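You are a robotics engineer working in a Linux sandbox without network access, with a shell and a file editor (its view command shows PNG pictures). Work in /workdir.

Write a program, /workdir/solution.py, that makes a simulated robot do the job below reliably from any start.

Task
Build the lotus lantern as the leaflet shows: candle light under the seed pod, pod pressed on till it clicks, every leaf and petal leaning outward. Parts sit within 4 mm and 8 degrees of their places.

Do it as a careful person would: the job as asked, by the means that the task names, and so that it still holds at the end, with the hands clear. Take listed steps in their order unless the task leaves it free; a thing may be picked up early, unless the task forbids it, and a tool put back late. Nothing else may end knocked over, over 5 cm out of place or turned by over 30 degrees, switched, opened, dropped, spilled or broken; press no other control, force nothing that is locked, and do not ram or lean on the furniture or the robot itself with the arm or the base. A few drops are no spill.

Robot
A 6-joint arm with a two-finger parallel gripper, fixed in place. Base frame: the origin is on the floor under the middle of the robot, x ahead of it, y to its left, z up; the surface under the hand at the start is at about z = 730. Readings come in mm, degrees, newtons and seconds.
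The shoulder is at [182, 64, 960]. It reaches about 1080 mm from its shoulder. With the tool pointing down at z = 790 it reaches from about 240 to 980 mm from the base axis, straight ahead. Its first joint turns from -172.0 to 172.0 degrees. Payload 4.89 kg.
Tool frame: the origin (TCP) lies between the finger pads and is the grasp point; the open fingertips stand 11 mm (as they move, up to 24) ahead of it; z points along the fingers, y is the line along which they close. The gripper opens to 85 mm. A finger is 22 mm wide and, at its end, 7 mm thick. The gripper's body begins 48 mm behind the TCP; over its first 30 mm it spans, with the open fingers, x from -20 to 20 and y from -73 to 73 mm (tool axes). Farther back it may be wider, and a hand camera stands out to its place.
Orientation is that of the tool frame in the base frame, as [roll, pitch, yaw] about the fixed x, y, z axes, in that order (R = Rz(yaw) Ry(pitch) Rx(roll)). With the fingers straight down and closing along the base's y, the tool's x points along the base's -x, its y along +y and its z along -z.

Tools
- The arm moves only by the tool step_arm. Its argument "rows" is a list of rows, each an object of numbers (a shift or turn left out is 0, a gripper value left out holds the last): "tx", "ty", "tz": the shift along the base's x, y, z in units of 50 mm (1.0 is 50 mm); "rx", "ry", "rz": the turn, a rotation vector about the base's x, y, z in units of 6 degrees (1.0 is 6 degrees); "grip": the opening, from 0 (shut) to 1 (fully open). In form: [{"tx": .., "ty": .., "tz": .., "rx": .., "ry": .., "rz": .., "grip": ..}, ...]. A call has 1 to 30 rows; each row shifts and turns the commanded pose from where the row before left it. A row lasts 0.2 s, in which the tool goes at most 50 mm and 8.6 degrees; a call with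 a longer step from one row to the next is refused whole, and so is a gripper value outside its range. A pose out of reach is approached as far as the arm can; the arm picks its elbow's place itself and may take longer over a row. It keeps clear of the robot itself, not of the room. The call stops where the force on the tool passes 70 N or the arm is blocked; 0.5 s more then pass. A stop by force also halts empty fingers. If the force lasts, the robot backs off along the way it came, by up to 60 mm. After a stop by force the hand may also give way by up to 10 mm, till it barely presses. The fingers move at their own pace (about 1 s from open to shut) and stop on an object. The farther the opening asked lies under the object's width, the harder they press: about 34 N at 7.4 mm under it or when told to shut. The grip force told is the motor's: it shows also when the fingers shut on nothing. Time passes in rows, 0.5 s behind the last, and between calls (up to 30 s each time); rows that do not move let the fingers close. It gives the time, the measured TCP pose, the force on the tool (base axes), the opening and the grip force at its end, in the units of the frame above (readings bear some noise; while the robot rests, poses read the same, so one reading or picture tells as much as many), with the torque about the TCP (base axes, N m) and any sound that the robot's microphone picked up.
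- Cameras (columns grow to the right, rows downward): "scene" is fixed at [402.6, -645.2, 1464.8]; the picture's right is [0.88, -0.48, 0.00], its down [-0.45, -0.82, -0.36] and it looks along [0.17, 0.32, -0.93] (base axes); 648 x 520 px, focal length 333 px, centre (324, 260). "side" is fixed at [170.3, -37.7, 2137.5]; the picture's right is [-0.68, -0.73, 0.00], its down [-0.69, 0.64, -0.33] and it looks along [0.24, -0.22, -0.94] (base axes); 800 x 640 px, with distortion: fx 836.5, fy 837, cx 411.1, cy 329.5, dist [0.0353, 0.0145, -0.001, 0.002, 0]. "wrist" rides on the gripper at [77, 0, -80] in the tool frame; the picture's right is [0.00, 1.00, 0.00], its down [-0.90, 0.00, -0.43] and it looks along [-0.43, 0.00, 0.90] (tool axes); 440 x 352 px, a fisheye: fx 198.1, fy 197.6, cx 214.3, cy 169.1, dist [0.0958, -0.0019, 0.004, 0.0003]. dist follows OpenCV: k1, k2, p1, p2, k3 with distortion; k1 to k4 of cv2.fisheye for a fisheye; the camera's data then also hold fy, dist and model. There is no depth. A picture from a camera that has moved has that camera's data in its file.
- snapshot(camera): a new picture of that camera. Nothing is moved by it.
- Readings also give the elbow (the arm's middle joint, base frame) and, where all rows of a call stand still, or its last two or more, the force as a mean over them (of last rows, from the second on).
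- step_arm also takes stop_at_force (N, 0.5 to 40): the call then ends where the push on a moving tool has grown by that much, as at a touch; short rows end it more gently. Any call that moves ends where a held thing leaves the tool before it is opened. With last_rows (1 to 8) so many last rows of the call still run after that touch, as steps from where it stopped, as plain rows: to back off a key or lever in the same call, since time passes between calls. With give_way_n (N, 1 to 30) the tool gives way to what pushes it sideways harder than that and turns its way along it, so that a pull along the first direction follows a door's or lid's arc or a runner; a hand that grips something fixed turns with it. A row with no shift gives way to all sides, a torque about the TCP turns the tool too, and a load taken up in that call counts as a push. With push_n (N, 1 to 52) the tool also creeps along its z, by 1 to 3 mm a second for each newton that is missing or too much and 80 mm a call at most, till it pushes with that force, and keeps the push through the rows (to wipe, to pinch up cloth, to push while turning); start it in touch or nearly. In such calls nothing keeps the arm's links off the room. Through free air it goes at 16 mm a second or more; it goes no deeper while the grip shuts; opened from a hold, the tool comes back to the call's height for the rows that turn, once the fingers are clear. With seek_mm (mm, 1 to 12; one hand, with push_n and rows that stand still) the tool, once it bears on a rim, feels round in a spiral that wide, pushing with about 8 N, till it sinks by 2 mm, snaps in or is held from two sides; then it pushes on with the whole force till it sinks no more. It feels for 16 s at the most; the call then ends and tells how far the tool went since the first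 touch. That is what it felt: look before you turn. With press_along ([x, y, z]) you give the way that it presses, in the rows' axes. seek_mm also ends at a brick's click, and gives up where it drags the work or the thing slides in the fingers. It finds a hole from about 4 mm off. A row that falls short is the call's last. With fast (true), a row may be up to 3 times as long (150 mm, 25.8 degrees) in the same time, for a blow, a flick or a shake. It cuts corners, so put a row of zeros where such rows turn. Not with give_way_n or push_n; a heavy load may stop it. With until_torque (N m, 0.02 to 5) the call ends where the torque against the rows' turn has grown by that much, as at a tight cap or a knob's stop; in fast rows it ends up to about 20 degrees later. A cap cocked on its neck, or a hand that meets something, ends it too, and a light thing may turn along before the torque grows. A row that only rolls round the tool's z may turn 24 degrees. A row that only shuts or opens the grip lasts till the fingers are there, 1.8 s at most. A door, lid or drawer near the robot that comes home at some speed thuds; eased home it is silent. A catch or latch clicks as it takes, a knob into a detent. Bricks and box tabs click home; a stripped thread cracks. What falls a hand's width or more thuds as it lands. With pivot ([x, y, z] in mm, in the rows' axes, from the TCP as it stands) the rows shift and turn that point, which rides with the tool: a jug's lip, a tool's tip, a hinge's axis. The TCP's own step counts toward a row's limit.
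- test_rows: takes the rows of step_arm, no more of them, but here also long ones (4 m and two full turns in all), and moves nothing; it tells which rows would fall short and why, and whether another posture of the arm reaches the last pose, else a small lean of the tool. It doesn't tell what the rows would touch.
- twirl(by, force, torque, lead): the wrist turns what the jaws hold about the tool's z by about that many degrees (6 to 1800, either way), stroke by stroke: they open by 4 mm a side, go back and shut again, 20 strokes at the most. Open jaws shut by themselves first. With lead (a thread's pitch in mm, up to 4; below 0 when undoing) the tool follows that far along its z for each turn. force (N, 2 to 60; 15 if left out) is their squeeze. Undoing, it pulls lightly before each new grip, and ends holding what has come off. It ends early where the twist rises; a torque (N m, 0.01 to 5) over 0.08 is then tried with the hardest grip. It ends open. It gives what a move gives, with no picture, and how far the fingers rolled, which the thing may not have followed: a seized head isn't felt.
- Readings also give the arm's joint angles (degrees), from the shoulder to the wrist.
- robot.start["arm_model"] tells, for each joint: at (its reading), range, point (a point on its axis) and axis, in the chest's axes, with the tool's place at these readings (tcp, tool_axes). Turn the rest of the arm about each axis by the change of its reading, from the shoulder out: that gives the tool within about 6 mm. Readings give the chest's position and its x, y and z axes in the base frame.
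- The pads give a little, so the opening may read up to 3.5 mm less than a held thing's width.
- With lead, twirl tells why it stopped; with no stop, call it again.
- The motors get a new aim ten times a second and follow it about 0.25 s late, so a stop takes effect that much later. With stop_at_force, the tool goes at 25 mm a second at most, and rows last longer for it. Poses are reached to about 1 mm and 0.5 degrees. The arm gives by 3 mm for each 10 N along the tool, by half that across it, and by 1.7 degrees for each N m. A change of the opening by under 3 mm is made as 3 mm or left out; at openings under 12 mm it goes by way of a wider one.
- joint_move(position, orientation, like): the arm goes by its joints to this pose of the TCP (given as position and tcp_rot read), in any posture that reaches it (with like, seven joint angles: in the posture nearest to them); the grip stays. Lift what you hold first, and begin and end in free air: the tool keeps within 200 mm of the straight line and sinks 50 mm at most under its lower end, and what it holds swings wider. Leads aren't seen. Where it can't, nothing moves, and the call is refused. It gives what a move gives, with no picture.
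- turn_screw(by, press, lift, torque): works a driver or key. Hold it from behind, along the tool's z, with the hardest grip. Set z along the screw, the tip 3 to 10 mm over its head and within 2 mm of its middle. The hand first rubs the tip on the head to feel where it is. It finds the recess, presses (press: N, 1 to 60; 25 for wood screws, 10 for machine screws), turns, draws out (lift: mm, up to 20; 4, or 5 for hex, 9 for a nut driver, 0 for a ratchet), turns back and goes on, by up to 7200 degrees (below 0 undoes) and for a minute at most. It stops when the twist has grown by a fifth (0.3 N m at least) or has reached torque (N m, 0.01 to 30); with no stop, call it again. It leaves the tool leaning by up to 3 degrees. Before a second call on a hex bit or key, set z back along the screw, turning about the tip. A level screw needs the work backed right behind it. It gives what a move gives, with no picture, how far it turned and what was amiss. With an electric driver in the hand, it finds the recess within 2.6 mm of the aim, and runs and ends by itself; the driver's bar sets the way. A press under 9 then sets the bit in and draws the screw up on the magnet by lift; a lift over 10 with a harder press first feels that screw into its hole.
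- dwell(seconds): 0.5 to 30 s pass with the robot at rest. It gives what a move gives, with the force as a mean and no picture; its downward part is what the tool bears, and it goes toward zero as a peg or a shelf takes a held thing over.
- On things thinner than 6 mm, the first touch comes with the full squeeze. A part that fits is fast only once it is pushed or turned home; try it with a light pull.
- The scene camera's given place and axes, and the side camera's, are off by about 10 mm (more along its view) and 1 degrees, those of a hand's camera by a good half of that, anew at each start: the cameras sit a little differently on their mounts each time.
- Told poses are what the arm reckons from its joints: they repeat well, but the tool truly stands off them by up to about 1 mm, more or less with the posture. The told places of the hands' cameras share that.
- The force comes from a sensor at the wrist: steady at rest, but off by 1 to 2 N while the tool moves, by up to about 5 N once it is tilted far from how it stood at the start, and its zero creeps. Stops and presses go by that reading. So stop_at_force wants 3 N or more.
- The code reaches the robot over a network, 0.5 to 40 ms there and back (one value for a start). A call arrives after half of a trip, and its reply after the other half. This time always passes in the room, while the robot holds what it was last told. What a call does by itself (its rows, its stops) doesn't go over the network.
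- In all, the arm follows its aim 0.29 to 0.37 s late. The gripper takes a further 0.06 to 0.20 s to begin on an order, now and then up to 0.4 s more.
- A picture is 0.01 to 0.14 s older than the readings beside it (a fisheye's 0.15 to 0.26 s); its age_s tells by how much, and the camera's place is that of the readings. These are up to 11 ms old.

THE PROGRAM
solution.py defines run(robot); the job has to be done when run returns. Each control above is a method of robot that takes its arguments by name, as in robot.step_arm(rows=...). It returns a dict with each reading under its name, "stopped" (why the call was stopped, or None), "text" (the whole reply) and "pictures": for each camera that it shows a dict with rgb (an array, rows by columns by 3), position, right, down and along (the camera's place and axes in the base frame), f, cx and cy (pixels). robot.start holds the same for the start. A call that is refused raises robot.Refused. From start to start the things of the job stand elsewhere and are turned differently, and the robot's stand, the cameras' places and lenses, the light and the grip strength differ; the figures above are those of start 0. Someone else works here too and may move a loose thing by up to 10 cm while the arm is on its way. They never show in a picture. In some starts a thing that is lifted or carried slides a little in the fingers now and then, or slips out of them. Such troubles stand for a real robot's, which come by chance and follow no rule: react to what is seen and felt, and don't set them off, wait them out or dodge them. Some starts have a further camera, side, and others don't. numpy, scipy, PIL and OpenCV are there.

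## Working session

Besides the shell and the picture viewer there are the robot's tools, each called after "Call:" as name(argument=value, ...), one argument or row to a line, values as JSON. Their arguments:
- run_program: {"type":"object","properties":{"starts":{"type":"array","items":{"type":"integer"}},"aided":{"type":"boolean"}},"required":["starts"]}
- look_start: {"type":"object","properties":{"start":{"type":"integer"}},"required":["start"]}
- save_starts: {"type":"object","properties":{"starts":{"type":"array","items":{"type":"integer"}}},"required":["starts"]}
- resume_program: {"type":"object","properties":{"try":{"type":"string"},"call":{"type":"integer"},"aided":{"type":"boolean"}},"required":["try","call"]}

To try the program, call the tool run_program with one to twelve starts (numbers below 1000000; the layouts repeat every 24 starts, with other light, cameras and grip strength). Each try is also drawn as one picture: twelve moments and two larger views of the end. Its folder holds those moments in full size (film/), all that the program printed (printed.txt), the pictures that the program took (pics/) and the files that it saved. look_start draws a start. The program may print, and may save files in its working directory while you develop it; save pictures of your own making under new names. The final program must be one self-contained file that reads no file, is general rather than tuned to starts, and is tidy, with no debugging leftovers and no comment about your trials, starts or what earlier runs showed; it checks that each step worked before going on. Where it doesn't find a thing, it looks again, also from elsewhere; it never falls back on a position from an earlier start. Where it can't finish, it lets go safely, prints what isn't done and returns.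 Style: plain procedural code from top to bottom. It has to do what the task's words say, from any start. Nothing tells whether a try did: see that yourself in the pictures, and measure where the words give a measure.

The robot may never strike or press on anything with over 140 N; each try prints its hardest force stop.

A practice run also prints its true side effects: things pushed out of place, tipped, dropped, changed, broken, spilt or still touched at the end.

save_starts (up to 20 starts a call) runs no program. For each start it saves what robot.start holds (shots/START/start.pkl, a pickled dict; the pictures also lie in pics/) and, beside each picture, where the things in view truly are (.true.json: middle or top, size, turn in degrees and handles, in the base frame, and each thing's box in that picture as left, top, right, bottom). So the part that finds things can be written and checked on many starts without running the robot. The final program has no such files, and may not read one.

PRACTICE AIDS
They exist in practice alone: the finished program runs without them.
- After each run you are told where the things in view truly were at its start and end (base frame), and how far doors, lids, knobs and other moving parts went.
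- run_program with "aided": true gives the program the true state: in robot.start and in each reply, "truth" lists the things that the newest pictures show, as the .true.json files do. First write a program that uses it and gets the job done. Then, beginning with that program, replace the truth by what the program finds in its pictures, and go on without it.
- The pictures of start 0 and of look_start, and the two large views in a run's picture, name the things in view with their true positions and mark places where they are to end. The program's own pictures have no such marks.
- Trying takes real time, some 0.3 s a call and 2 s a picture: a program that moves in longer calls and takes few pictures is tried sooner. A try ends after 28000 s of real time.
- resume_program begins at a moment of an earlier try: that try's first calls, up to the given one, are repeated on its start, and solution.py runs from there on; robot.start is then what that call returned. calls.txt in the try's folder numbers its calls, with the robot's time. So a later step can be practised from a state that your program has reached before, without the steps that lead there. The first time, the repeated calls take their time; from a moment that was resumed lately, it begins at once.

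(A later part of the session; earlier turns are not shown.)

```bash
cd /workdir && cat src/f_plan.py
```

```text
# ---------------------------------------------------------------- keeping clear

CAMERA_BALLS = np.array([(82.0, 0.0, -92.0), (50.0, 0.0, -105.0)])
ROOM = 4.0  # the least angle to keep from a joint's limit
TIGHT = 0.8  # the least room for the fingers


def hand_gap(tool, width, cloud):
    """How near the hand comes to the points; its upper parts are taken as a little larger than they are."""
    points = (cloud - tool[:3, 3]) @ tool[:3, :3]
    points = points[(points[:, 2] < finger_tip(width) + 15) & (np.abs(points[:, 1]) < 90)]
    least = min(np.linalg.norm(points - ball, axis=1).min(initial=49) - 34 for ball in CAMERA_BALLS)
    across, flat = np.abs(points[:, 0]), np.c_[np.abs(points[:, 1]), points[:, 2]]
    for (half, outline), extra in zip(hand_pieces(width), (0, 0, 1.5, 0, 3)):
        near = (across < half + 15) & (np.abs(flat - outline.mean(0)) < np.ptp(outline, axis=0) / 2 + 18).all(1)
        if near.any():
            normals = unit(np.roll(outline, -1, 0) - outline)[:, ::-1] * (-1, 1)
            beside = (flat[near] @ normals.T - (outline * normals).sum(1)).max(1)
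            least = min(least, np.maximum(beside, across[near] - half).min() - extra)
    return least


def finger_ends(tools, widths):
    """Points on the ends of both fingers, for each tool pose with its opening."""
    spots = grid([-11, 0, 11], [0, 7.5], [0]) + np.stack([0 * widths, widths / 2, finger_tip(widths)], -1)[..., None, :]
    return apply_all(tools, np.concatenate([spots, spots * (1, -1, 1)], -2))


def body_height(tools):
    """How high the hand's body and camera are above the bench."""
    body = np.vstack([grid([-38, 38], [-42, 42], [-63]), grid([-14, 14], [-65, 65], [-28])])
    return np.minimum(apply_all(tools, body)[..., 2].min(-1), apply_all(tools, CAMERA_BALLS)[..., 2].min(-1) - 32) - TABLE


def arm_room(job, tools):
    """The arm's room at tool poses: to its joints' limits in degrees, or to the bench and tall things in mm."""
    _, room, bends = posture(tools)
    links = np.concatenate([bends, apply_all(tools, np.array([(0.0, 0.0, -170.0)]))], -2)
    spots = np.concatenate([links[..., 1:, :] + share * (links[..., :-1, :] - links[..., 1:, :]) for share in (0, .2, .5)], -2)
    away = np.minimum(job["tall"].query(spots, distance_upper_bound=110)[0], spots[..., 2] - TABLE - 25)
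    return np.minimum(room, away.min(-1) - 68)


def everything(job):
    return job["fixtures"] + [thing("base", job["base"])] + job["parts"]


def note_tall_things(job):
    """What the arm has to pass over or round. The other kit's place, in front of its leaflet, counts as taken."""
    theirs = [apply(other["pose"], block((-400, -110, 0), (0, 110, 240), 20.0)) for other in job["fixtures"][1:2]]
    cloud = np.vstack([each["cloud"][::5] for each in everything(job)] + theirs)
    job["tall"] = cKDTree(cloud[cloud[:, 2] > TABLE + 25])


def cloud_near(things, point, reach):
    cloud = np.vstack([each["cloud"] for each in things] + [np.zeros((0, 3))])
    away = np.linalg.norm(cloud - point, axis=1)
    return cloud[(away < reach) & ((away < 110) | (cloud[:, 2] > TABLE + 20))]


def lantern(job, places):
    """Parts as they sit in the lantern, for (kind, number) of their places."""
    return [thing(kind, job["base"] @ seat(kind, number) @ turn(y=SAG * (kind in RINGS)), seat=number)
            for kind, number in places]


def lying_on(part, others):
    """Those of the others that the part would meet if it were lifted."""
    tree = cKDTree(part["cloud"][:, :2])
    above = []
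    for other in others:
        away, nearest = tree.query(other["cloud"][:, :2], distance_upper_bound=2.0)
        close = np.isfinite(away)
        if np.sum(other["cloud"][close, 2] > part["cloud"][nearest[close], 2] + 1) > max(4, 0.5 * close.sum()):
            above.append(other)
    return above


# ---------------------------------------------------------------- choosing a grip

def grip_family(point, width, flaw, rolls, skews, offsets, depths):
    """Ways to close on a part at a point: tool poses in the part's frame, the width there, and how poor each is."""
    tilt, side, roll, skew, offset, depth = grid(np.arange(-172, 181, 8), [0, 180], rolls, skews, offsets, depths).T
    naught, axes = np.zeros(len(tilt)), np.eye(6)
    ahead = finger_tip(width) - depth - np.abs(np.sin(np.radians(roll))) * width / 2
    tools = (shift(*point) @ motions(np.outer(180 - tilt, axes[4])) @ motions(np.outer(roll, axes[3]))
             @ motions(np.c_[offset, naught, -ahead, naught, naught, side + skew]))
    hold = np.clip(10 - np.abs(offset), 2.5, depth)
    poor = flaw + 6 / hold + 1 / depth + 0.05 * np.abs(offset) + (roll ** 2 + skew ** 2) * width / 8000 + 0.4 * (side > 0)
    return tools, naught + width, poor


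def possible_grips(kind):
    """Grips that are good for fitting a part (petals: rim to rim, where they are widest), and all that will carry it."""
    point, width = SHAPES[kind]["grip"], SHAPES[kind]["width"]
    if kind in RINGS:
        families = [grip_family(point, width, 0, [0, -7, 7], [0], [0, -2, 2, -4, 4, -5.5, 5.5, -7, 7], [2.5, 3.3, 4.2, 5.5, 7]),
                    grip_family(point, width, 0.5, np.arange(-24, 25, 8), [0, -18, 18], [0, -7, 7, -14, 14], [1.2, 2.5, 5])]
        families += [grip_family(z * UP, 2 * TAB[1], 0.5, np.arange(-30, 31, 15), [0], [0], [2.5, 4, 6]) for z in (1, 7, 13)]
    else:
        families = [grip_family(point, width, 0, [0], [0], [0, -5, 5], [6, 10, 15])]
    return {"fit": families[0], "carry": [np.concatenate(each) for each in zip(*families)]}


def grip_costs(job, tools, widths, obstacles):
    """How awkward tool poses are for the arm; infinite where they can't be taken or the fingers' ends have no room."""
    costs, widths = np.full(tools.shape[:-2], np.inf), np.broadcast_to(widths, tools.shape[:-2])
    lean = np.degrees(np.arccos(np.clip(-tools[..., 2, 2], -1, 1)))
    fit = lean < 62
    fit[fit] = (finger_ends(tools[fit], widths[fit])[..., 2].min(-1) > TABLE) & (body_height(tools[fit]) > 4)
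    for spare, rise in ((1, 0), (2, 5), (2, 11)):
        ends = finger_ends(tools[fit], widths[fit] + spare) + rise * UP
        fit[fit] = np.isinf(obstacles.query(ends, distance_upper_bound=1.7)[0]).all(-1)
    room = arm_room(job, tools[fit])
    costs[fit] = np.where(room > ROOM, (lean[fit] / 45) ** 3 + 1.5 * ramp(room, 20, ROOM), np.inf)
    return costs


def way_off(tool):
    """The way up that keeps a part in the middle between the open fingers."""
    return unit(UP - tool[2, 1] * tool[:3, 1])


def hand_room(tool, width, own, around):
    """The room for the hand to come, close on a part and lift it (or the reverse), and the best opening for that."""
    room = 5.0
    for rise in (0, 15, 35, 60):
        room = min(room, hand_gap(shift(z=rise) @ tool, width, around))
        if room < TIGHT:
            return room, None
    openings = width + np.array([3.5, 6.0, 10.0, 15.0])
    rooms = [min(hand_gap(tool, opening, around) + 1.2, 1.2 * hand_gap(tool, opening, own)) for opening in openings]
    opening, room = openings[np.argmax(rooms)], min(room, max(rooms))
    for rise in (12, 35):
        lifted = shift(*rise * way_off(tool)) @ tool
        room = min(room, hand_gap(lifted, opening, around) + 1.2, 1.2 * hand_gap(lifted, opening, own))
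    return room, opening


def crowding(room):
    return np.where(room < TIGHT, np.inf, 5 * ramp(room, 5, TIGHT) ** 3)


def apart(tools, tool):
    """About how far the hand's parts lie from each other in two poses."""
    return np.linalg.norm((tools - tool)[..., :3, :] * (40, 40, 40, 1), axis=(-1, -2))


def choose_grip(job, part, purpose, goals, around):
    """The best way to take a part that also lets it be set down at one of the goal poses, or None."""
    kind, poses = part["kind"], part["pose"][None]
    around = [each for each in around if each is not part]
    if not len(goals) or lying_on(part, [each for each in around if each["kind"] in COUNTS]):
        return None
    if kind not in RINGS:
        spins = np.arange(0, 180, 15) if abs(poses[0, 2, 2]) > 0.95 else [heading(poses[0, 2])]
        poses = level_poses(poses[0], [0], [0], spins)
    grips, widths, poor = GRIPS[kind][purpose]
    takes = poses[:, None] @ grips
    take_costs = grip_costs(job, takes, widths, tree_near(around, part["centre"], 100)) + poor
    usable = np.argsort(take_costs.min(0))[:min(1000, np.isfinite(take_costs).any(0).sum())]
    if not len(usable):
        return None
    grips, widths, tools = grips[usable], widths[usable], (takes[:, usable], goals[:, None] @ grips[usable])
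    costs = (take_costs[:, usable] + sum(3 * (apart(tools[0], failed) < 15) for failed in job["failed"]),
             grip_costs(job, tools[1], widths, tree_near(around, goals[0, :3, 3], 230)))
    # The room at both ends is worked out only for the grips that still look best; it also tells about their neighbours.
    extras, openings, clouds = [np.zeros_like(cost) for cost in costs], ({}, {}), {}
    while len(openings[0]) + len(openings[1]) < 700:
        sums = costs[0] + extras[0], costs[1] + extras[1]
        totals = sums[0].min(0) + sums[1].min(0)
        grip = totals.argmin()
        if np.isinf(totals[grip]):
            break
        ends = [(each[:, grip].argmin(), grip) for each in sums]
        if ends[0] in openings[0] and ends[1] in openings[1]:
            return {"tool": tools[0][ends[0]], "width": widths[grip], "opening": openings[0][ends[0]],
                    "held": inverse(grips[grip]), "purpose": purpose, "cost": totals[grip]}
        end = int(ends[0] in openings[0])
        row, tool = ends[end][0], tools[end][ends[end]]
        if (end, row) not in clouds:
            own = apply((poses, goals)[end][row], SHAPES[kind]["cloud"])
            clouds[end, row] = own, cloud_near(around, tool[:3, 3], 210)
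        room, openings[end][ends[end]] = hand_room(tool, widths[grip], *clouds[end, row])
        similar = crowding(max(room, -1.2) + 0.3 * (apart(tools[end][row], tool) + np.abs(widths - widths[grip])))
        similar[[other for at, other in openings[end] if at == row and other != grip]] = 0
        extras[end][row] = np.maximum(extras[end][row], similar)
    return None


def choose_goal(job, goals, extras=0.0):
    """The goal pose at which the part in the hand is best set down, with the opening to let it go, or None."""
    kind, held = job["load"]
    tools, around, best = goals @ inverse(held), everything(job), (np.inf, None)
    room = arm_room(job, tools)
    costs = extras + np.where((room > ROOM - 2) & (body_height(tools) > 0), 1.5 * ramp(room, 20, ROOM), np.inf)
    costs += np.linalg.norm(goals[:, :3, 3] - job["tool"][:3, 3], axis=1) / 150
    costs += np.abs(posture(tools)[0][:, 5] - posture(job["tool"])[0][5]) / 400
    for number in np.argsort(costs):
        if costs[number] < best[0]:
            clouds = apply(goals[number], SHAPES[kind]["cloud"]), cloud_near(around, tools[number, :3, 3], 210)
            room, opening = hand_room(tools[number], job["width"], *clouds)
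            if costs[number] + crowding(room + 1.2) < best[0]:
                best = costs[number] + crowding(room + 1.2), (number, opening or job["width"] + 3.5)
    return best[1]


def bare_places(job, part, count):
    """Free spots on the bench near a part, well within reach and away from the lantern."""
    cells = job["bare"].data[::3]
    cells = cells[job["bare"].query_ball_point(cells, 70, return_length=True) > 170]
    others = cKDTree(np.vstack([each["cloud"][::3, :2] for each in everything(job) if each is not part]))
    room, reach = others.query(cells[:, :2])[0], np.linalg.norm(cells[:, :2] - AXIS[:2], axis=1)
    costs = np.linalg.norm(cells - part["centre"], axis=1) + 12 * np.maximum(90 - room, 0) + 6 * np.maximum(np.abs(reach - 590) - 150, 0)
    costs[(room < 60) | (np.linalg.norm(cells - job["base"][:3, 3], axis=1) < 230)] = np.inf
    places = []
    while len(places) < count and np.isfinite(costs).any():
        places.append(np.r_[cells[costs.argmin(), :2], TABLE])
        costs[np.linalg.norm(cells - places[-1], axis=1) < 80] = np.inf
    return places


def resting_poses(kind, places, attitude):
    """Poses in which a part rests at the places, turned every way."""
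    shape = SHAPES[kind]
    lowest = apply(attitude, shape["cloud"])[:, 2].min()
    attitude = shift(*-apply(attitude, shape["centre"])[:2], -lowest) @ attitude
    return np.reshape([level_poses(shift(*place), [0], [0], np.arange(0, 360, 30)) for place in places], (-1, 4, 4)) @ attitude


GRIPS = {kind: possible_grips(kind) for kind in COUNTS}
```

```bash
cd /workdir && cat src/g_look.py
```

```text
# ---------------------------------------------------------------- getting about

HAND_BALLS = np.vstack([grid([0], [-47, -24, 0, 24, 47], [8, -14], [16]), grid([0], [-56, -20, 20, 56], [-40, -70], [24]),
                        (0, 0, -115, 56), np.r_[CAMERA_BALLS[0], 34]])
AIR = 14.0  # the least room for moves through the air
LOW_FLOOR, HIGH_FLOOR = TABLE + 48, TABLE + 112  # the hand keeps above these: when it knows the bench, and when not


def air_room(job, tools):
    """How far the hand and its load stay from everything at these tool poses."""
    balls = HAND_BALLS
    if job["load"]:
        cloud = apply(job["load"][1], SHAPES[job["load"][0]]["cloud"][::25])
        balls = np.vstack([balls, np.c_[cloud, np.full(len(cloud), 4.0)]])
    centres = apply_all(tools, balls[:, :3])
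    away = np.minimum(job["tall"].query(centres, distance_upper_bound=75)[0], centres[..., 2] - job["floor"])
    return (away - balls[:, 3]).min(-1)


def raised(pose, level):
    """The pose lifted to a level, and drawn toward the middle of the arm's range where it has to be."""
    pose = shift(z=max(level - pose[2, 3], 0)) @ pose
    outward = (posture(pose)[2][-1] - AXIS) * (1, 1, 0)
    for _ in range(12):
        if posture(pose)[1] < 1:
            pose = shift(*8 * np.sign(550 - np.linalg.norm(outward)) * unit(outward)) @ pose
    return pose


def route(job, goal):
    """A low and clear way to the goal: up, across and down. A load is kept over the bench and beside the lantern."""
    start, best = job["aim"], (np.inf, None)
    for rise in range(0, 361, 30):
        ends = [raised(pose, min(start[2, 3], goal[2, 3]) + rise) for pose in (start, goal)]
        for bow in (0, 0.2, -0.2, 0.45, -0.45):
            if rise + 100 * abs(bow) >= best[0]:
                break
            tools = sweep(*ends, bow)
            cost = rise + 100 * abs(bow) + 100 * max(AIR - air_room(job, tools).min(), 0)
            cost += 300 * max(1 - arm_room(job, tools).min(), 0)
            if job["load"]:
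                cost += 20 * np.sum(np.linalg.norm(tools[:, :2, 3] - job["base"][:2, 3], axis=1) < 140)
                cost += 60 * np.sum(job["table"].find_simplex(tools[:, :2, 3]) < 0)
            best = min(best, (cost, tools), key=lambda each: each[0])
    tools = best[1]
    up, down = line(start, tools[0], 40), line(tools[-1], goal, 35)
    return up * (not np.allclose(start, tools[0])) + list(tools[1:]) + down * (not np.allclose(goal, tools[-1]))


def travel(job, goal, opening=None):
    return send(job, route(job, goal), opening, rest=2)


# ---------------------------------------------------------------- looking

def look(job):
    """A wrist picture. The arm rests in free air for it, so its reading also corrects the reckoned aim."""
    aim, tool = job["aim"], job["tool"]
    job["aim"] = nudge(aim, aim[:3, 3], 0.4 * np.r_[(tool - aim)[:3, 3], turn_between(aim, tool)])
    view = make_view(job["robot"].snapshot(camera="wrist")["pictures"]["wrist"])
    view.update(tool=tool, width=job["width"])
    mount(job, view)
    return read_colours(job, view) if "wood" in job else view


def viewing_pose(job, point, direction, distance, facing):
    """A free pose from which the wrist camera sees a point from about that direction and distance."""
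    spin, down, aside, farther, swerve = grid(np.arange(0, 360, 20), [2, 14, 24], [-22, 0, 22], [1, 1.15, 1.4, 1.7, 2.2],
                                              [0, 0.3, -0.3, 0.7, 1.2]).T
    toward = unit(unit(direction) + np.outer(swerve, unit((AXIS - point) * (1, 1, 0))))
    level = motions(np.outer(spin + (facing or heading(job["aim"][:3, 0])), np.eye(6)[5])) @ turn(x=180)
    sight = unit(np.c_[-np.tan(np.radians(down)), np.tan(np.radians(aside)), np.ones(len(spin))])
    sight = np.einsum("nij,nj->ni", level[:, :3, :3], sight)
    lean = np.degrees(np.arccos(np.clip(-(sight * toward).sum(1), -1, 1)))
    steps = np.c_[point + toward * distance * farther[:, None], unit(np.cross(toward, sight)) * lean[:, None]]
    tools = motions(steps) @ level @ shift(*-job["eye"][:3, 3])
    angles, room, _ = posture(tools)
    costs = 6 * np.abs(swerve) + 6 * farther + (lean / 30) ** 2 + 99 * (room < ROOM + 3)
    if facing is None:
        costs += np.abs(angles[:, 5] - posture(job["aim"])[0][5]) / 70 + np.hypot(down - 14, aside) / 60
    else:
        costs += np.minimum(spin, 360 - spin) / 25 + np.hypot(down - 14, aside) / 15
    order = np.argsort(costs)
    for chunk in np.split(order, [20, 100, 400, 1200]):
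        free = (arm_room(job, tools[chunk]) > ROOM + 3) & (air_room(job, tools[chunk]) > AIR)
        if free.any():
            return tools[chunk[free.argmax()]]
    return job["aim"]


def look_at(job, point, direction, distance, facing=None):
    travel(job, viewing_pose(job, point, direction, distance, facing), None if job["load"] else 85)
    return look(job)


def look_around(job, point, count, slant, distance):
    """Pictures of a point from several sides."""
    sides = apply(turn(z=heading((job["aim"] @ job["eye"])[:3, 3] - point)), circle(slant, 1, count))
    return [look_at(job, point, side, distance) for side in sides]


def find_base(job):
    """Finds the base and fits the wrist camera's mounting to it. Gives the far and the near pictures, or None."""
    told = job["eye"]
    first = [make_view(picture) for name, picture in job["robot"].start["pictures"].items() if name != "side"]
    for place in 2 * spot_base(first, job["tool"][:3, 3], 900, 3):
        facing, job["eye"] = heading(AXIS - place), told
        far = [look_at(job, place, apply(turn(z=facing), (0.25, 0, 1)), 435, facing)]
        place = spot_base(far, place, 240, 1)[0]
        for side in (-150, 150):
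            far.append(look_at(job, place + apply(turn(z=facing), (0, side, 0)), apply(turn(z=facing), (0.25, 0, 1)), 435, facing))
        near = [look_at(job, place + 45 * UP, apply(turn(z=facing), (x, y, 1)), 205, facing + spin - 15)
                for spin, x, y in ((-120, 0, 0), (-40, 0, 0.4), (0, 0.45, 0), (40, 0, -0.4), (120, 0, 0))]
        if calibrate(job, near, first_base(job, near, place)) > 0.4:
            measure_wood(job, near)
            return [[read_colours(job, mount(job, view)) for view in views] for views in (far, near)]
    return None


def look_over_bench(job, stagger=0.0):
    """Pictures of the whole work place, from above anything that may stand there."""
    job["floor"], bench = HIGH_FLOOR, job["bench"]
    rows = (-200, (-330, -110, 110, 330)), (-30, (360, 180, -180, -360)), (130, (-330, -110, 110, 330))
    views = [look_at(job, apply(bench, (x - stagger, y - stagger, 0)), UP - 0.25 * bench[:3, 0], 300, heading(-bench[:3, 0]))
             for x, ys in rows for y in ys]
    job["floor"] = LOW_FLOOR
    return views


def get_bearings(job):
    """Finds the base, the leaflets, the racks and the parts. Tells whether the base is there."""
    found = find_base(job)
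    if not found:
        return False
    far, near = found
    find_bench(job, far)
    note_tall_things(job)
    views = near + look_over_bench(job)
    calibrate(job, [view for view in far + views if unit((view["pose"] - job["base"])[:3, 3])[2] > 0.68])
    for view in far + views:
        mount(job, view)
    find_fixtures(job, far + views)
    find_table(job, far + views)
    update_parts(job, views, apply(job["bench"], (-30, -40, 0)), (370, 500))
    return True


def loose_parts(job):
    return [part for part in job["parts"] if "seat" not in part]


def second_look(job, views, part, **options):
    """The part as fitted to new pictures, with its merit there."""
    others = tree_near([each for each in everything(job) if each is not part], part["centre"], 130)
    pose, quality = refine(job, views, part["kind"], part["pose"], others, **options)
    return thing(part["kind"], pose, quality=quality, merit=quality + likeness(views, SHAPES[part["kind"]], pose[None])[0])


def update_parts(job, views, middle, half):
    """Brings the list of parts up to date for a rectangle about a place on the bench."""
    sure, doubted = [], []
    for part in job["parts"]:
        offset = np.abs((part["centre"] - middle) @ job["bench"][:3, :2])
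        if "seat" in part or (offset > np.subtract(half, 45)).any():
            sure.append(part)
            continue
        near = best_views(views, part["centre"], 6)
        seen = second_look(job, near, part)
        if seen["merit"] - oddness(SHAPES[part["kind"]], seen["pose"][None])[0] > 1.1:
            sure.append(seen)
        elif offset.max() > 20 and likeness(near, SHAPES[part["kind"]], part["pose"][None])[0] > 0.1:
            doubted.append(part)
    job["parts"] = find_parts(job, views, sure, middle, half)
    for part in doubted:
        same = [other["centre"] for other in job["parts"] if other["kind"] == part["kind"]]
        if len(same) < COUNTS[part["kind"]] and all(np.linalg.norm(part["centre"] - centre) > 30 for centre in same):
            job["parts"].append(part)
    note_tall_things(job)


def inspect(job, point):
    update_parts(job, look_around(job, point, 3, 0.42, 180), point, (160, 160))
    job["inspected"] = point


def survey(job, stagger):
    update_parts(job, look_over_bench(job, stagger), apply(job["bench"], (-40, -60, 0)), (460, 620))


def set_base(job, base):
    """Notes the base's pose; the parts that sit in it go with it."""
    seated = [(part["kind"], part["seat"]) for part in job["parts"] if "seat" in part]
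    job["base"] = base if base[:3, 0] @ job["base"][:3, 0] > 0 else base @ turn(z=180)
    job["parts"] = loose_parts(job) + lantern(job, seated)
    note_tall_things(job)


def track_base(job, views):
    """Fits the base's place and turn to the socket rims that still show. Tells whether it is seen there."""
    base, held, moved = job["base"], np.diag([1, 1, 999, 999, 999, 2.0]), np.zeros(6)
    load = [thing(job["load"][0], job["tool"] @ job["load"][1])] if job["load"] else []
    others = tree_near(job["parts"] + load, base[:3, 3] + 80 * UP, 190)
    shown = np.concatenate([unhidden(view, apply(base, SOCKET_EDGES[0]), others) for view in views])
    for reach in (3.0, 2.0, 1.5, 1.5):
        points, rates, misses, weights = (np.concatenate(each) for each in zip(*[rim_edges(view, base, reach) for view in views]))
        step = solve(motion_rows(points, rates, base[:3, 3]), misses, weights * shown, 0.3 * reach, held, -held @ moved)
        base, moved = nudge(base, base[:3, 3], step), moved + step
    quality = np.sum(weights * shown * (np.abs(misses) < 0.7)) / max(shown.sum(), 30)
    if quality > 0.3:
        set_base(job, base)
    return quality > 0.3


def find_base_again(job):
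    views, base = look_around(job, job["base"][:3, 3] + 45 * UP, 3, 0.25, 240), job["base"]
    if track_base(job, views):
        return True
    for view in views:
        set_base(job, guess_base(view, base[:3, 3], 105))
        if track_base(job, views):
            return True
        set_base(job, base)
    return False


def see_load(job, view):
    """Fits the held part's pose in the hand to a picture. Tells whether it is seen there."""
    (kind, held), tool = job["load"], view["tool"]
    shape = SHAPES[kind]
    axes = np.kron(np.eye(2), tool[:3, :3].T)
    fits = [refine(job, [view], kind, tool @ held, prior=np.diag([1.2, 2, 1.2, 0.6, 0.3, 0.6]) @ axes)]
    if fits[0][1] < 0.7:
        pivot = shift(*apply(held, shape["grip"]))
        steps = grid(np.arange(-9, 10, 3), [0], np.arange(-4, 9, 4), [-12, 0, 12], np.arange(-40, 41, 8), [-12, 0, 12])
        poses = tool @ pivot @ motions(steps) @ inverse(pivot) @ held
        scores = likeness([view], shape, poses) - 0.002 * np.linalg.norm(steps * (3, 3, 5, 1, 1, 1), axis=1)
        fits += [refine(job, [view], kind, pose, reaches=(5.0, 4.0, 3.0, 2.0, 1.5, 1.5),
                        prior=np.diag([0.6, 2, 0.6, 0.3, 0.2, 0.3]) @ axes) for pose in poses[np.argsort(-scores)[:6]]]
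    pose, quality = max(fits, key=lambda fit: fit[1] - 0.006 * gap(fit[0], tool @ held, shape["hulls"][-1]))
    if quality > 0.4:
        job["load"] = kind, inverse(tool) @ pose
    return quality > 0.4
```

```bash
cd /workdir && cat src/h_work.py; cat dev/hooks.py
```

```text
# ---------------------------------------------------------------- handling parts

HOVER = 55.0
GUARD = 7.0  # a push that ends a careful move
RING_DEPTH = 10.0  # how far the candle goes into the base's middle ring, and the pod over it
SEARCH = [(0, 0), (0, 0), (2.2, 0), (-2.2, 0), (0, 2.2), (0, -2.2), (4.2, 0), (-4.2, 0), (2.2, 2.2), (-2.2, -2.2),
          (2.2, -2.2), (-2.2, 2.2)]


def holding(job):
    return job["width"] > 3


def lower(job, goal, slow):
    """Moves to the goal, carefully for the last stretch. Tells whether it got there."""
    way = (job["aim"] - goal)[:3, 3]
    if np.linalg.norm(way) > slow and not move(job, shift(*slow * unit(way)) @ goal, 14):
        return False
    return move(job, goal, 2.5, stop_at_force=GUARD) or np.linalg.norm((job["tool"] - goal)[:3, 3]) < 2.5


def let_go(job, opening):
    """Opens the fingers and draws them away from the part."""
    set_grip(job, opening)
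    job["load"], way = None, way_off(job["aim"])
    clear = shift(*20 * way) @ job["aim"]
    send(job, line(job["aim"], clear, 5) + line(clear, shift(*(HOVER - 20) * way) @ clear, 14), rest=2)


def take(job, part, plan):
    """Picks a part up. Tells whether the hand holds it in a known way."""
    if not travel(job, shift(*HOVER * way_off(plan["tool"])) @ plan["tool"], plan["opening"]):
        return False
    seen = second_look(job, [look(job)], part, prior=np.diag([1.5, 1.5, 30, 30, 30, 1]))
    if seen["quality"] < 0.3:
        return False
    tool = shift(*seen["centre"] - part["centre"]) @ plan["tool"]
    if lower(job, tool, 16):
        set_grip(job, 0)
        if abs(job["width"] - plan["width"]) < (3.5 if plan["purpose"] == "fit" else 0.25 * plan["width"]):
            job["load"] = part["kind"], inverse(job["tool"]) @ tool @ plan["held"]
            if move(job, shift(z=18) @ tool, 3, stop_at_force=GUARD + 3) and move(job, shift(z=HOVER) @ tool, 14, rest=2):
                if holding(job) and see_load(job, look(job)):
                    job["parts"] = [other for other in job["parts"] if other is not part]
                    note_tall_things(job)
                    return True
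            if holding(job):
                lower(job, shift(z=2) @ tool, 40)
    let_go(job, plan["opening"])
    return False


def handy_poses(job, part):
    """Poses on the bare bench to lay a part down in, and how unhandy each is for fitting it afterward."""
    kind, shape = part["kind"], SHAPES[part["kind"]]
    places = bare_places(job, part, 4)
    poses = resting_poses(kind, places, shape["rest"])
    if kind not in RINGS:
        lying = resting_poses(kind, places, turn(y=88))
        return np.vstack([poses, lying]), np.repeat([0.0, 9.0], len(poses))
    grips = [shift(*shape["grip"]) @ grip @ shift(z=-18) for grip in (turn(y=168), turn(y=142) @ turn(z=180))]
    return poses, sum(3.0 * (arm_room(job, poses @ grip) < ROOM + 1) for grip in grips)


def put_down(job):
    """Lays the held part on a free spot of the bench."""
    kind, held = job["load"]
    goals, extras = handy_poses(job, thing(kind, job["tool"] @ held))
    choice = choose_goal(job, goals, extras)
    goal, opening = (goals[choice[0]], choice[1]) if choice else (job["origin"], job["width"] + 10)
    if travel(job, shift(z=HOVER) @ goal @ inverse(held)):
        known = see_load(job, look(job))
        pose = job["aim"] @ job["load"][1]
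        lowest = min(apply(pose, SHAPES[kind]["cloud"])[:, 2].min(), finger_ends(job["aim"], np.array(job["width"]))[:, 2].min())
        lower(job, shift(z=apply(goal, SHAPES[kind]["cloud"])[:, 2].min() + 1.0 - lowest) @ job["aim"], 10 if known else 50)
    if holding(job):
        job["parts"].append(thing(kind, job["tool"] @ job["load"][1]))
        note_tall_things(job)
    let_go(job, opening)


def seat_poses(job, kind):
    """The free places for a kind of part in the lantern: their numbers and poses."""
    taken = [part.get("seat") for part in job["parts"] if part["kind"] == kind]
    spins = [0] if kind in RINGS else range(0, 360, 30)
    free = [(number, spin) for number in range(COUNTS[kind]) if number not in taken for spin in spins]
    return [number for number, _ in free], np.array([job["base"] @ seat(kind, number) @ turn(z=spin) for number, spin in free])


def press_home(job, kind, home, depth):
    """Feels the held part down into its place, step by step. Tells whether it went all the way."""
    move(job, shift(z=depth + 2.5) @ home, 4, rest=3)
    zero, height, aside, clicked = job["force"], depth + 2.0, np.zeros(2), False
    while height > -14 and holding(job):
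        left, push = job["tool"][2, 3] - home[2, 3], job["force"] - zero
        if left > depth - 4:
            if push[2] > 3.0:
                return False
        elif clicked or push[2] > (30 if kind == "pod" else 5 if left < 1.5 else 12):
            move(job, shift(z=max(push[2] - 2, 0) / 3.5) @ job["aim"])
            return clicked or (left < 3.5 and kind != "pod")
        elif left < -5:
            return False
        height -= 2.6 if 4 < left < depth - 4 and push[2] < 4 else 1.3
        aside += 0.08 * np.clip(push[:2], -6, 6) * (np.abs(push[:2]) > 1.5)
        move(job, shift(*aside, height) @ home, rest=2)
        clicked = kind == "pod" and ("snap" in job["text"] or "click" in job["text"])
    return False


def insert(job, goal):
    """Brings the held part to its place, looking before each try. Tells whether it is home."""
    kind, place = job["load"][0], inverse(job["base"]) @ goal
    depth = SOCKET_DEPTH if kind in RINGS else RING_DEPTH

    def tool_at(height, x=0.0, y=0.0):
        return shift(z=height) @ job["base"] @ place @ shift(x, y) @ inverse(job["load"][1])

    for _ in range(3):
        if not travel(job, tool_at(HOVER)):
            return False
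        view = look(job)
        if not see_load(job, view):
            return False
        if track_base(job, [view]):
            break
        if not find_base_again(job):
            return False
    for x, y in SEARCH:
        over = tool_at(depth + 7)
        if arm_room(job, over) < 0 or not move(job, over, 10, rest=2):
            return False
        view = look(job)
        see_load(job, view)
        track_base(job, [view])
        if press_home(job, kind, tool_at(0, x, y), depth):
            return True
        if not holding(job):
            return False
        move(job, shift(z=over[2, 3] - job["aim"][2, 3]) @ job["aim"], 4)
    return False


def sits_right(job, seen, number):
    """Whether a part as seen is within the allowed distance and angle of its place."""
    off = inverse(job["base"] @ seat(seen["kind"], number)) @ seen["pose"]
    return np.linalg.norm(apply(off, 7 * UP) - 7 * UP) < 3.5 and off[2, 2] > np.cos(np.radians(7.5))


def fit_load(job):
    """Puts the held part in a free place of the lantern, or else back on the bench. Tells whether it is in."""
    kind = job["load"][0]
    numbers, goals = seat_poses(job, kind)
    # The places in line with the arm are the hardest to get at, so they are filled first.
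    choice = choose_goal(job, goals, 2 - 2 * (goals[:, :3, 0] @ unit((job["base"][:3, 3] - AXIS) * (1, 1, 0))) ** 4)
    if choice and insert(job, goals[choice[0]]):
        let_go(job, choice[1])
        job["parts"] += lantern(job, [(kind, numbers[choice[0]])])
        note_tall_things(job)
        return True
    if choice:
        move(job, shift(z=40) @ job["aim"], 8)
    if holding(job):
        put_down(job)
    job["load"] = None
    return False


def check_lantern(job):
    """Looks the lantern over; parts that aren't seen in their places count as loose again. Tells whether all are right."""
    middle = job["base"][:3, 3] + 60 * UP
    views = look_around(job, middle, 5, 0.6, 230)
    if not track_base(job, views):
        find_base_again(job)
    parts = []
    for part in job["parts"]:
        if "seat" not in part or part["kind"] == "candle":
            parts.append(part)
            continue
        seen = second_look(job, views, part)
        if seen["quality"] > 0.3:
            parts.append(part if sits_right(job, seen, part["seat"]) else seen)
    right = sum("seat" in part for part in parts) == sum("seat" in part for part in job["parts"])
    job["parts"] = parts
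    if not right:
        update_parts(job, views, middle, (240, 240))
    return right


# ---------------------------------------------------------------- the job

def in_the_way(job, part):
    """Whether a loose part lies where the finished lantern would cover it or keep the hand from it."""
    if "in the way" not in part:
        away = np.linalg.norm(part["cloud"][:, :2] - job["base"][:2, 3], axis=1).min()
        part["in the way"] = away < 135
        if 135 <= away < 230:
            around = everything(job)[:6] + lantern(job, [(kind, k) for kind in RINGS for k in range(COUNTS[kind])])
            plan = choose_grip(job, part, "carry", handy_poses(job, part)[0], around)
            part["in the way"] = not plan or plan["cost"] > 6
    return part["in the way"]


def next_task(job, kind):
    """The part to handle next and the way to take it, or None."""
    loose = sorted(loose_parts(job), key=lambda part: np.linalg.norm(part["centre"] - job["tool"][:3, 3]))
    clutter = [part for part in loose if kind in RINGS and in_the_way(job, part)]
    for group in (clutter, [part for part in loose if part["kind"] == kind]):
        blockers = [other for part in group for other in loose if 0 < np.linalg.norm(other["centre"] - part["centre"]) < 90]
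        for part in group + blockers:
            plan = None
            if part["kind"] == kind and all(other is part for other in clutter if group is clutter):
                plan = choose_grip(job, part, "fit", seat_poses(job, kind)[1], everything(job))
            plan = plan or choose_grip(job, part, "carry", handy_poses(job, part)[0], everything(job))
            if plan:
                return part, plan
    return None


def do_task(job, part, plan):
    """Takes a part and fits it or lays it ready; unless it went into the lantern, looks where it ended."""
    job["origin"], job["inspected"] = part["pose"], None
    if not take(job, part, plan):
        job["failed"].append(plan["tool"])
        inspect(job, part["centre"])
        return
    if plan["purpose"] == "carry":
        put_down(job)
    elif fit_load(job):
        return
    inspect(job, np.r_[apply(job["tool"], 20 * UP)[:2], TABLE + 10])


def build(job):
    """Works through the leaflet's steps. Gives the kind of part at which it got stuck, or None."""
    checked, surveys = [], 0
    for _ in range(220):
        todo = [kind for kind in COUNTS if seat_poses(job, kind)[0] or (kind != "candle" and kind not in checked)]
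        if not todo:
            return None
        kind = todo[0]
        if not seat_poses(job, kind)[0]:
            checked += [kind] * check_lantern(job)
            continue
        task = next_task(job, kind)
        if task is None:
            surveys += 1
            if surveys > 5:
                break
            survey(job, 60 * (surveys % 3))
        elif job["inspected"] is None or np.linalg.norm(task[0]["centre"] - job["inspected"]) > 60:
            inspect(job, task[0]["centre"])
        else:
            do_task(job, *task)
    return kind


def run(robot):
    job = {"robot": robot, "load": None, "fixtures": [], "parts": [], "failed": [], "inspected": None,
           "floor": HIGH_FLOOR, "tall": cKDTree(np.zeros((1, 3)))}
    take_reading(job, robot.start)
    job["aim"] = job["tool"]
    job["eye"] = inverse(job["tool"]) @ make_view(robot.start["pictures"]["wrist"])["pose"]
    if not get_bearings(job):
        print("Not done: the lantern's base wasn't found.")
    elif build(job):
        missing = {kind: len(set(seat_poses(job, kind)[0])) for kind in COUNTS}
        print("Not done. Parts still to be fitted:", ", ".join(f"{count} {kind}" for kind, count in missing.items() if count))
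    else:
        print("The lantern is built.")


# ======== DEV HOOKS
import os, pickle, time, sys, traceback
np.set_printoptions(precision=1, suppress=True, linewidth=200); cv2.setNumThreads(1)
OUT = open('out.txt', 'w'); D = {'call': 0, 'time': 0, 'depth': 0, 'job': None}; REC = open('rec.pkl', 'wb')
def say(*a): print('%4d %4.0f' % (D['call'], D['time']), ' ' * D['depth'], *a, file=OUT, flush=True)
def rec(tag, **k):
    job = D['job']
    pickle.dump(dict(k, tag=tag, call=D['call'], parts=[(p['kind'], p['pose'], p.get('seat')) for p in job['parts']], fixtures=[(p['kind'], p['pose']) for p in job['fixtures']],
                     **{n: job.get(n) for n in ('base', 'eye', 'bench', 'load', 'tool', 'aim', 'width', 'wood', 'balance', 'failed', 'floor', 'inspected')}), REC); REC.flush()
class Spy:
    def __init__(s, r): s.r = r; s.start = r.start; s.Refused = r.Refused
    def __getattr__(s, n):
        def f(**k):
            D['call'] += 1; r = getattr(s.r, n)(**k); D['time'] = r.get('time_s', D['time'])
            h = [l for l in r['text'].split('\n') if 'heard' in l or 'out of reach' in l]
            if r.get('stopped') or h: say('!!', (r.get('stopped') or '')[:110], [x[:100] for x in h], r.get('contact_force'), r.get('gripper_width'))
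            if n == 'snapshot' and r.get('truth'): D['truth'] = r['truth']
            return r
        return f
def desc(p):
    job = D['job']; c = apply(inverse(job['bench']), p['centre'])
    return '%s(%d,%d,z%d r%d t%d)' % (p['kind'], *c, np.hypot(*(p['centre'] - AXIS)[:2]), np.degrees(np.arccos(np.clip(p['pose'][2, 2], -1, 1))))
def pdesc(pl):
    if 'held' not in pl: return pl['purpose']
    g = inverse(pl['held']); return '%s c%.1f w%.0f o%.0f lean%d t%d%s' % (pl['purpose'], pl['cost'], pl['width'], pl['opening'], np.degrees(np.arccos(-pl['tool'][2, 2])), np.degrees(np.arctan2(g[0, 2], -g[2, 2])), 'T' * int(g[0, 0] > 0))
def hook(name, before=None, after=None, indent=0):
    f = globals()[name]
    def g(*a, **k):
        loc = {}
        def tr(frame, ev, arg):
            if frame.f_code is not f.__code__: return None
            loc['frame'] = frame; sys.settrace(None)
        m = before(*a, **k) if before else None
        D['depth'] += indent; sys.settrace(tr)
        r = f(*a, **k)
        D['depth'] -= indent
        if after: after(r, dict(loc.pop('frame').f_locals), m)
        return r
    globals()[name] = g
def setjob(job, reply): D['job'] = job
hook('take_reading', setjob)
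def a_look(r, l, m): r['call'] = D['call']; rec('look')
hook('look', None, a_look)
hook('calibrate', None, lambda r, l, m: say('calibrate %.2f' % r, D['job']['base'][:3, 3]))
hook('find_table', None, lambda r, l, m: rec('table', bare=D['job']['bare'].data))
def a_upd(r, l, m):
    P = D['job']['parts']; new = [p for p in P if not any(p is q for q in l['sure'] + l['doubted'])]
    gone = [p for p in m if not any(q['kind'] == p['kind'] and np.linalg.norm(q['centre'] - p['centre']) < 6 for q in P)]
    if new or gone or len(P) < 20: say('parts', len(P), 'new', ['%s %.2f' % (desc(p), p['merit']) for p in new if len(new) < 9 or p['merit'] < 1.1], 'gone', [desc(p) for p in gone], 'doubted', len(l['doubted']))
    rec('update', views=[v['call'] for v in l['views']], middle=l['middle'], half=l['half'])
hook('update_parts', lambda job, *a, **k: list(job['parts']), a_upd)
def b_task(job, part, plan): say('TASK', desc(part), pdesc(plan), 'm%.2f' % part.get('merit', 0), 'cpu%d' % time.process_time()); rec('task', part=(part['kind'], part['pose']), plan=plan)
hook('do_task', b_task, None, 1)
hook('take', None, lambda r, l, m: say('take', r, 'q%.2f' % l['seen']['quality'] if 'seen' in l else '', l['seen']['centre'] - l['part']['centre'] if 'seen' in l else '', 'w', D.get('w')))
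hook('set_grip', None, lambda r, l, m: D.update(w=D['job']['width']) if l['opening'] == 0 else None)
def a_see(r, l, m):
    d = inverse(m) @ D['job']['load'][1]; rec('load', prior=m)
    say(' load q%.2f/%.2f' % (l['fits'][0][1], l['quality']), d[:3, 3], turn_between(np.eye(4), d))
hook('see_load', lambda job, v: job['load'][1], a_see)
hook('track_base', None, lambda r, l, m: say(' base q%.2f n%d' % (l['quality'], l['shown'].sum()), l['moved'][[0, 1, 5]]))
def b_press(job, kind, home, depth): D['press'] = (home, [])
def a_press(r, l, m): say('press', r, ' '.join('%.1f:%.0f' % (z, f[2] - l['zero'][2]) for z, f in D.pop('press')[1][1:]), 'aside', l['aside'])
hook('press_home', b_press, a_press)
hook('send', None, lambda r, l, m: D['press'][1].append((D['job']['tool'][2, 3] - D['press'][0][2, 3], D['job']['force'])) if 'press' in D else None)
hook('route', None, lambda r, l, m: say('ROUTE cost %.0f air %.0f arm %.0f' % (l['best'][0], air_room(D['job'], l['tools']).min(), arm_room(D['job'], l['tools']).min())) if l['best'][0] > 500 else None)
hook('fit_load', None, lambda r, l, m: say('FIT', r, l['kind'], l['choice'] and (l['numbers'][l['choice'][0]], round(float(l['choice'][1]), 1))))
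hook('put_down', None, lambda r, l, m: say('PUT', l['choice'] and (float(l['extras'][l['choice'][0]]), round(float(l['choice'][1]), 1)), desc(thing(l['kind'], l['goal']))))
def a_sits(r, l, m): D.setdefault('sits', []).append('%s%d q%.2f d%.1f a%.0f%s' % (l['seen']['kind'][:2], l['number'], l['seen']['quality'], np.linalg.norm(apply(l['off'], 7 * UP) - 7 * UP), np.degrees(np.arccos(min(1, l['off'][2, 2]))), '' if r else ' BAD'))
hook('sits_right', None, a_sits)
hook('check_lantern', None, lambda r, l, m: (say('CHECK', r, ' | '.join(D.pop('sits', []))), rec('check', views=[v['call'] for v in l['views']])))
hook('survey', lambda job, s: (say('SURVEY', [desc(p) for p in loose_parts(job)]), rec('survey')))
hook('find_base_again', None, lambda r, l, m: say('BASE AGAIN', r))
_run = run
def run(robot):
    try: _run(Spy(robot))
    except Exception: say(traceback.format_exc()); print('CRASH')
    say('END cpu%d' % time.process_time())
```

```bash
cd /workdir && cat dev/lab.py dev/brief.py dev/show.py dev/hand.py dev/make.sh dev/par.sh dev/t14.py dev/t20.py dev/t24.py; ls; ls runs
```

```text
import sys,pickle,glob,time,os; sys.path.insert(0,'/workdir/dev')
os.environ['OPENBLAS_NUM_THREADS']='1'
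from sheet import sheet
for f in sorted(glob.glob('/workdir/src/*.py')): exec(compile(open(f).read(),f,'exec'))
np.set_printoptions(precision=2,suppress=True,linewidth=170); cv2.setNumThreads(1)
def survey(n):
    d=glob.glob(f'/workdir/runs/00[78]_start{n}')[0]; L=pickle.load(open(d+'/log.pkl','rb')); s=pickle.load(open(d+'/start.pkl','rb'))
    job={}; s.setdefault('text',''); take_reading(job,s); job['eye']=inverse(job['tool'])@make_view(s['pictures']['wrist'])['pose']; V=[]
    for l in L[:-1]:
        take_reading(job,l['state']); v=make_view(l['pictures']['wrist']); v.update(tool=job['tool'],width=job['width'],tag=l['tag']); V.append(v)
    T={}
    for l in [s]+L:
        for t in l.get('truth') or []: T[(t['name'],)+tuple(t['centre'])]=t
    job['truth']=list(T.values()); job['start']=s
    return job,V
def overlay(v,sets,scale=3,crop=None,at=None):
    im=cv2.resize(v['rgb'],None,fx=scale,fy=scale,interpolation=cv2.INTER_CUBIC)
    for X,col in sets:
        u=(project(v,X)+.5)*scale-.5
        for a in u:
            if abs(a).max()<1e4: cv2.circle(im,(int(round(a[0])),int(round(a[1]))),1,col,-1)
    if crop:
        c=u.mean(0) if at is None else project(v,np.array(at,float))*scale; im=cv2.getRectSubPix(im,crop,(float(int(c[0])),float(int(c[1]))))
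    return im
def calibrated(n):
    job,V=survey(n); job['eye'],job['base']=pickle.load(open('/workdir/dev/cal.pkl','rb'))[n]
    for v in V: mount(job,v)
    return job,V
def true_parts(job):
    out=[]
    for t in job['truth']:
        k=t['name'].split()[0]; c=SHAPES[k]['cloud']; mid=(c.min(0)+c.max(0))/2
        out.append({'kind':k,'pose':shift(*t['centre'])@turn(z=t['yaw'])@turn(y=t['tilt'])@shift(*-mid),'t':t,'mid':mid})
    return out
def surveyed(n):
    job,V=calibrated(n); measure_wood(job,V[3:8]); [read_colours(job,v) for v in V]
    job['bench'],F=pickle.load(open('/workdir/dev/fix.pkl','rb'))[n]; job['fixtures']=[thing(*f) for f in F]; find_table(job,V)
    return job,V
def compare(job,parts):
    out=[]
    for t in true_parts(job):
        c=np.array(t['t']['centre']); P=[p for p in parts if p['kind']==t['kind']]
        if not P: out.append((t,None,np.full(5,99))); continue
        p=min(P,key=lambda p:np.linalg.norm(apply(p['pose'],t['mid'])-c)); R=p['pose']
        out.append((t,p,np.r_[apply(R,t['mid'])-c,((heading(R[:3,0])-t['t']['yaw']+180)%360-180)*abs(R[2,2]),np.degrees(np.arccos(R[2,2]))-t['t']['tilt']]))
    return out
def wire(v,k,pose): return np.vstack([silhouette(v,apply(pose,SHAPES[k]['hulls'][-1]),3.5)[0]]+([apply(pose,SHAPES[k][z][0]) for z in('rim','rib')] if k in RINGS else []))
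def world(n):
    f=f'/workdir/dev/world{n}.pkl'
    if not os.path.exists(f):
        job,V=surveyed(n); job.pop('start'); pickle.dump(job,open(f,'wb'))
    job=pickle.load(open(f,'rb')); job['fixtures']=[thing(t['kind'],t['pose']) for t in job['fixtures']]
    job['parts']=[thing(k,pose if k in RINGS else shift(*apply(pose,SHAPES[k]['centre'])[:2],730),merit=s) for k,pose,s,q in pickle.load(open(f'/workdir/dev/parts{n}.pkl','rb'))[0]]
    job['failed']=[]; note_tall_things(job); return job
def describe(job,p):
    c=apply(inverse(job['bench']),p['centre']); return '%s(%d,%d,z%d r%d roll%d)'%(p['kind'],*c,np.hypot(*(p['centre']-AXIS)[:2]),np.degrees(np.arcsin(p['pose'][2,1])))
import json
def records(run):
    f=open(f'/workdir/runs/{run}/rec.pkl','rb'); R=[]
    try:
        while 1: R.append(pickle.load(f))
    except EOFError: return R
import functools; records=functools.cache(records)
def picture(run,call):
    F=sorted(glob.glob(f'/workdir/runs/{run}/pics/*_wrist.png'),key=lambda f:int(os.path.basename(f).split('_')[0])); C=[r['call'] for r in records(run) if r['tag']=='look']
    return cv2.imread(F[C.index(call)-len(C)])[...,::-1].copy()
def state(run,call,tag=None):
    R=records(run); r=[r for r in R if r['call']<=call and tag in (None,r['tag'])][-1]; job=dict(r)
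    job['parts']=[thing(k,p,**({} if s is None else {'seat':s})) for k,p,s in r['parts']]; job['fixtures']=[thing(*f) for f in r['fixtures']]
    for t in R:
        if t['tag']=='table': job['bare']=cKDTree(t['bare']); job['table']=Delaunay(cv2.convexHull(t['bare'][:,:2].astype(np.float32))[:,0])
    note_tall_things(job); job['R']=R; job['run']=run; return job
def getview(job,call):
    r=[r for r in job['R'] if r['call']==call and r['tag']=='look'][0]; p=json.load(open(f"/workdir/runs/{job['run']}/pics/000_wrist.json")); p['rgb']=picture(job['run'],call)
    v=make_view(p); v.update(tool=r['tool'],width=r['width'],call=call); return read_colours(job,mount(job,v))
import sys,re
# one line for each task that went well; everything for those that didn't
for f in sys.argv[1:]:
    L=open(f+'/out.txt').read().split('\n'); print('==',f); blocks=[[]]
    for l in L:
        if re.search('TASK|CHECK|SURVEY|END',l): blocks.append([])
        blocks[-1].append(re.sub(r'\s+',' ',l).replace('[ ','[').replace('the force on the tool changed by as much as was asked; the commanded pose now lies on the r','FORCE').replace('the held thing left the tool; the commanded pose is now the measured one','LOST').replace(' aside [0. 0.]','').replace(' doubted 0','').replace(' ]',']').strip())
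    ok=[]
    for b in blocks:
        t='\n'.join(b)
        bad='False' in t or 'ROUTE' in t or 'Traceback' in t or 'SURVEY' in t or 'END' in t or 'PUT None' in t or 'drag' in t or any('!!' in l and 'snap' not in l for l in b)
        if bad:
            if ok: print('   ok:',' '.join(ok)); ok=[]
            for l in b:
                m=re.search(r'load q([\d.]+)/|base q([\d.]+)',l)
                if l and not (m and float(m[1] or m[2])>.7): print(l[:230] if 'CHECK' not in l else ' | '.join([l[:26]]+[x for x in l.split(' | ') if 'BAD' in x]))
        elif 'TASK' in t: m=re.search(r'TASK (\w\w)\w*\(.*?\) (\w)',t); ok.append(m[1]+m[2].upper())
from lab import *
# show.py run calls scale cols [wire]
run=sys.argv[1]; calls=eval(sys.argv[2]); sc=float(sys.argv[3]); ims=[]
for c in calls:
    job=state(run,c); c=[r['call'] for r in job['R'] if r['tag']=='look' and r['call']<=c][-1]; v=getview(job,c); S=[]
    if len(sys.argv)>5:
        S=[(wire(v,p['kind'],p['pose']),(0,0,255)) for p in job['parts'] if 'seat' not in p or sys.argv[5]=='all']
        if job['load']: S.append((wire(v,job['load'][0],v['tool']@job['load'][1]),(255,0,0)))
    ims.append(overlay(v,S,sc))
sheet(ims,int(sys.argv[4]),'v/a.png',1,calls)
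from lab import *
ims=[]; lab=[]
for a in sys.argv[3:]:
  run,calls=a.split(':')
  for c in map(int,calls.split(',')):
    job=state(run,c); v=getview(job,c); k,h=job['load']; W=wire(v,k,v['tool']@h)
    ims.append(overlay(v,[(W[::2],(255,0,0))],float(sys.argv[1]),(320,400))); lab.append(c)
sheet(ims,int(sys.argv[2]),'v/a.png',1,lab)
#!/bin/bash
cd /workdir; cat src/*.py > solution.py; [ "$1" = final ] || cat dev/hooks.py "$@" >> solution.py; python3 -m py_compile solution.py && wc -l solution.py
#!/bin/bash
cd /workdir; python3 dev/$1 "range(0,12)" ${@:2} > /tmp/a.txt 2>&1 & python3 dev/$1 "range(12,24)" ${@:2} > /tmp/b.txt 2>&1; wait; cat /tmp/a.txt /tmp/b.txt
from lab import *
for n in eval(sys.argv[1]):
    job,V=surveyed(n); t=time.time();
    P=find_parts(job,V[3:],[],apply(job['bench'],[-30,-40,0]),(370,500))
    print(n,'t %.1f'%(time.time()-t),[sum(p['kind']==k for p in P) for k in COUNTS],'weak',[(p['kind'],round(float(p['merit']),2)) for p in P if p['merit']<1.12])
    C=compare(job,P)
    for t,p,e in C:
        if abs(e[:3]).max()>2.5 or abs(e[3])>5 or abs(e[4])>3: print('   BAD',t['kind'],t['t']['centre'],t['t']['tilt'],e)
    pickle.dump(([(p['kind'],p['pose'],p['merit'],0) for p in P],[(t['kind'],e) for t,p,e in C],0),open(f'/workdir/dev/parts{n}.pkl','wb'))
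from lab import *
for n in eval(sys.argv[1]):
    job=world(n); t=time.time(); log=[]; P=job['parts']; nd=0
    for p in P:
        kind=p['kind']; order=list(COUNTS); fixed=everything(job)[:6]
        built=lantern(job,[(k,i) for k in order[:order.index(kind)] for i in range(COUNTS[k])])
        goals=np.array([job['base']@seat(kind,k) for k in range(COUNTS[kind])]) if kind in RINGS else level_poses(job['base']@seat(kind,0),[0],[0],np.arange(0,360,30))
        if choose_grip(job,p,'fit',goals,fixed+built): nd+=1; continue
        pl=bare_places(job,p,2); plan=choose_grip(job,p,'carry',resting_poses(kind,pl,SHAPES[kind]['rest']),fixed)
        log.append('%s%s%.0f'%(kind[0],'T' if plan['width']<20 else 'B',plan['cost']) if plan else 'NO%d '%len(pl)+describe(job,p))
    print(n,'t%.0f'%(time.time()-t),nd,' '.join(log))
from lab import *
# dry run of the looking moves against a perfect arm
class R:
    def step_arm(s,rows,**k):
        for r in rows: assert np.linalg.norm([r['tx'],r['ty'],r['tz']])<=1 and np.linalg.norm([r['rx'],r['ry'],r['rz']])*6<=8.6
        s.n+=len(rows); a=job['aim']; return dict(position=a[:3,3],tcp_rot=Rotation.from_matrix(a[:3,:3]).as_euler('xyz',degrees=True),gripper_width=85,text='',stopped=None,contact_force=[0,0,0])
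import lab; lab.look=lambda job: job['tool']
for n in (0,1,10):
    job=world(n); r=R(); r.n=0; job.update(robot=r,load=None,floor=LOW_FLOOR,aim=job['tool']); t=time.time()
    look_over_bench(job); print(n,r.n,'%.1f'%(time.time()-t))
    for p in job['parts'][::2]:
        r.n=0; t=time.time(); T=look_around(job,p['centre'],3,.42,180); C=[(x@job['eye'])[:3,3]-p['centre'] for x in T]
        print('  ',describe(job,p),r.n,'%.2f'%(time.time()-t),[int(np.linalg.norm(c)) for c in C],[int(np.degrees(np.arccos(unit(C[i])@unit(C[i-1])))) for i in range(3)],[int(np.degrees(np.arccos(-x[2,2]))) for x in T])
    t=time.time(); print([describe(job,p) for p in job['parts'] if in_the_way(job,p)],time.time()-t)
    for k in COUNTS: t=time.time(); p,pl=next_task(job,k); print(k,describe(job,p),pl['purpose'],'%.1f'%(time.time()-t))
__pycache__
dev
pics
runs
shots
solution.py
src
start0
v
003_start0
004_start0
005_start0
005_start24
005_start48
006_start120
006_start144
006_start168
006_start192
006_start216
006_start72
006_start96
007_start0
007_start1
007_start10
007_start11
007_start2
007_start3
007_start4
007_start5
007_start6
007_start7
007_start8
007_start9
008_start12
008_start13
008_start14
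008_start15
008_start16
008_start17
008_start18
008_start19
008_start20
008_start21
008_start22
008_start23
009_start0
009_start1
009_start2
```

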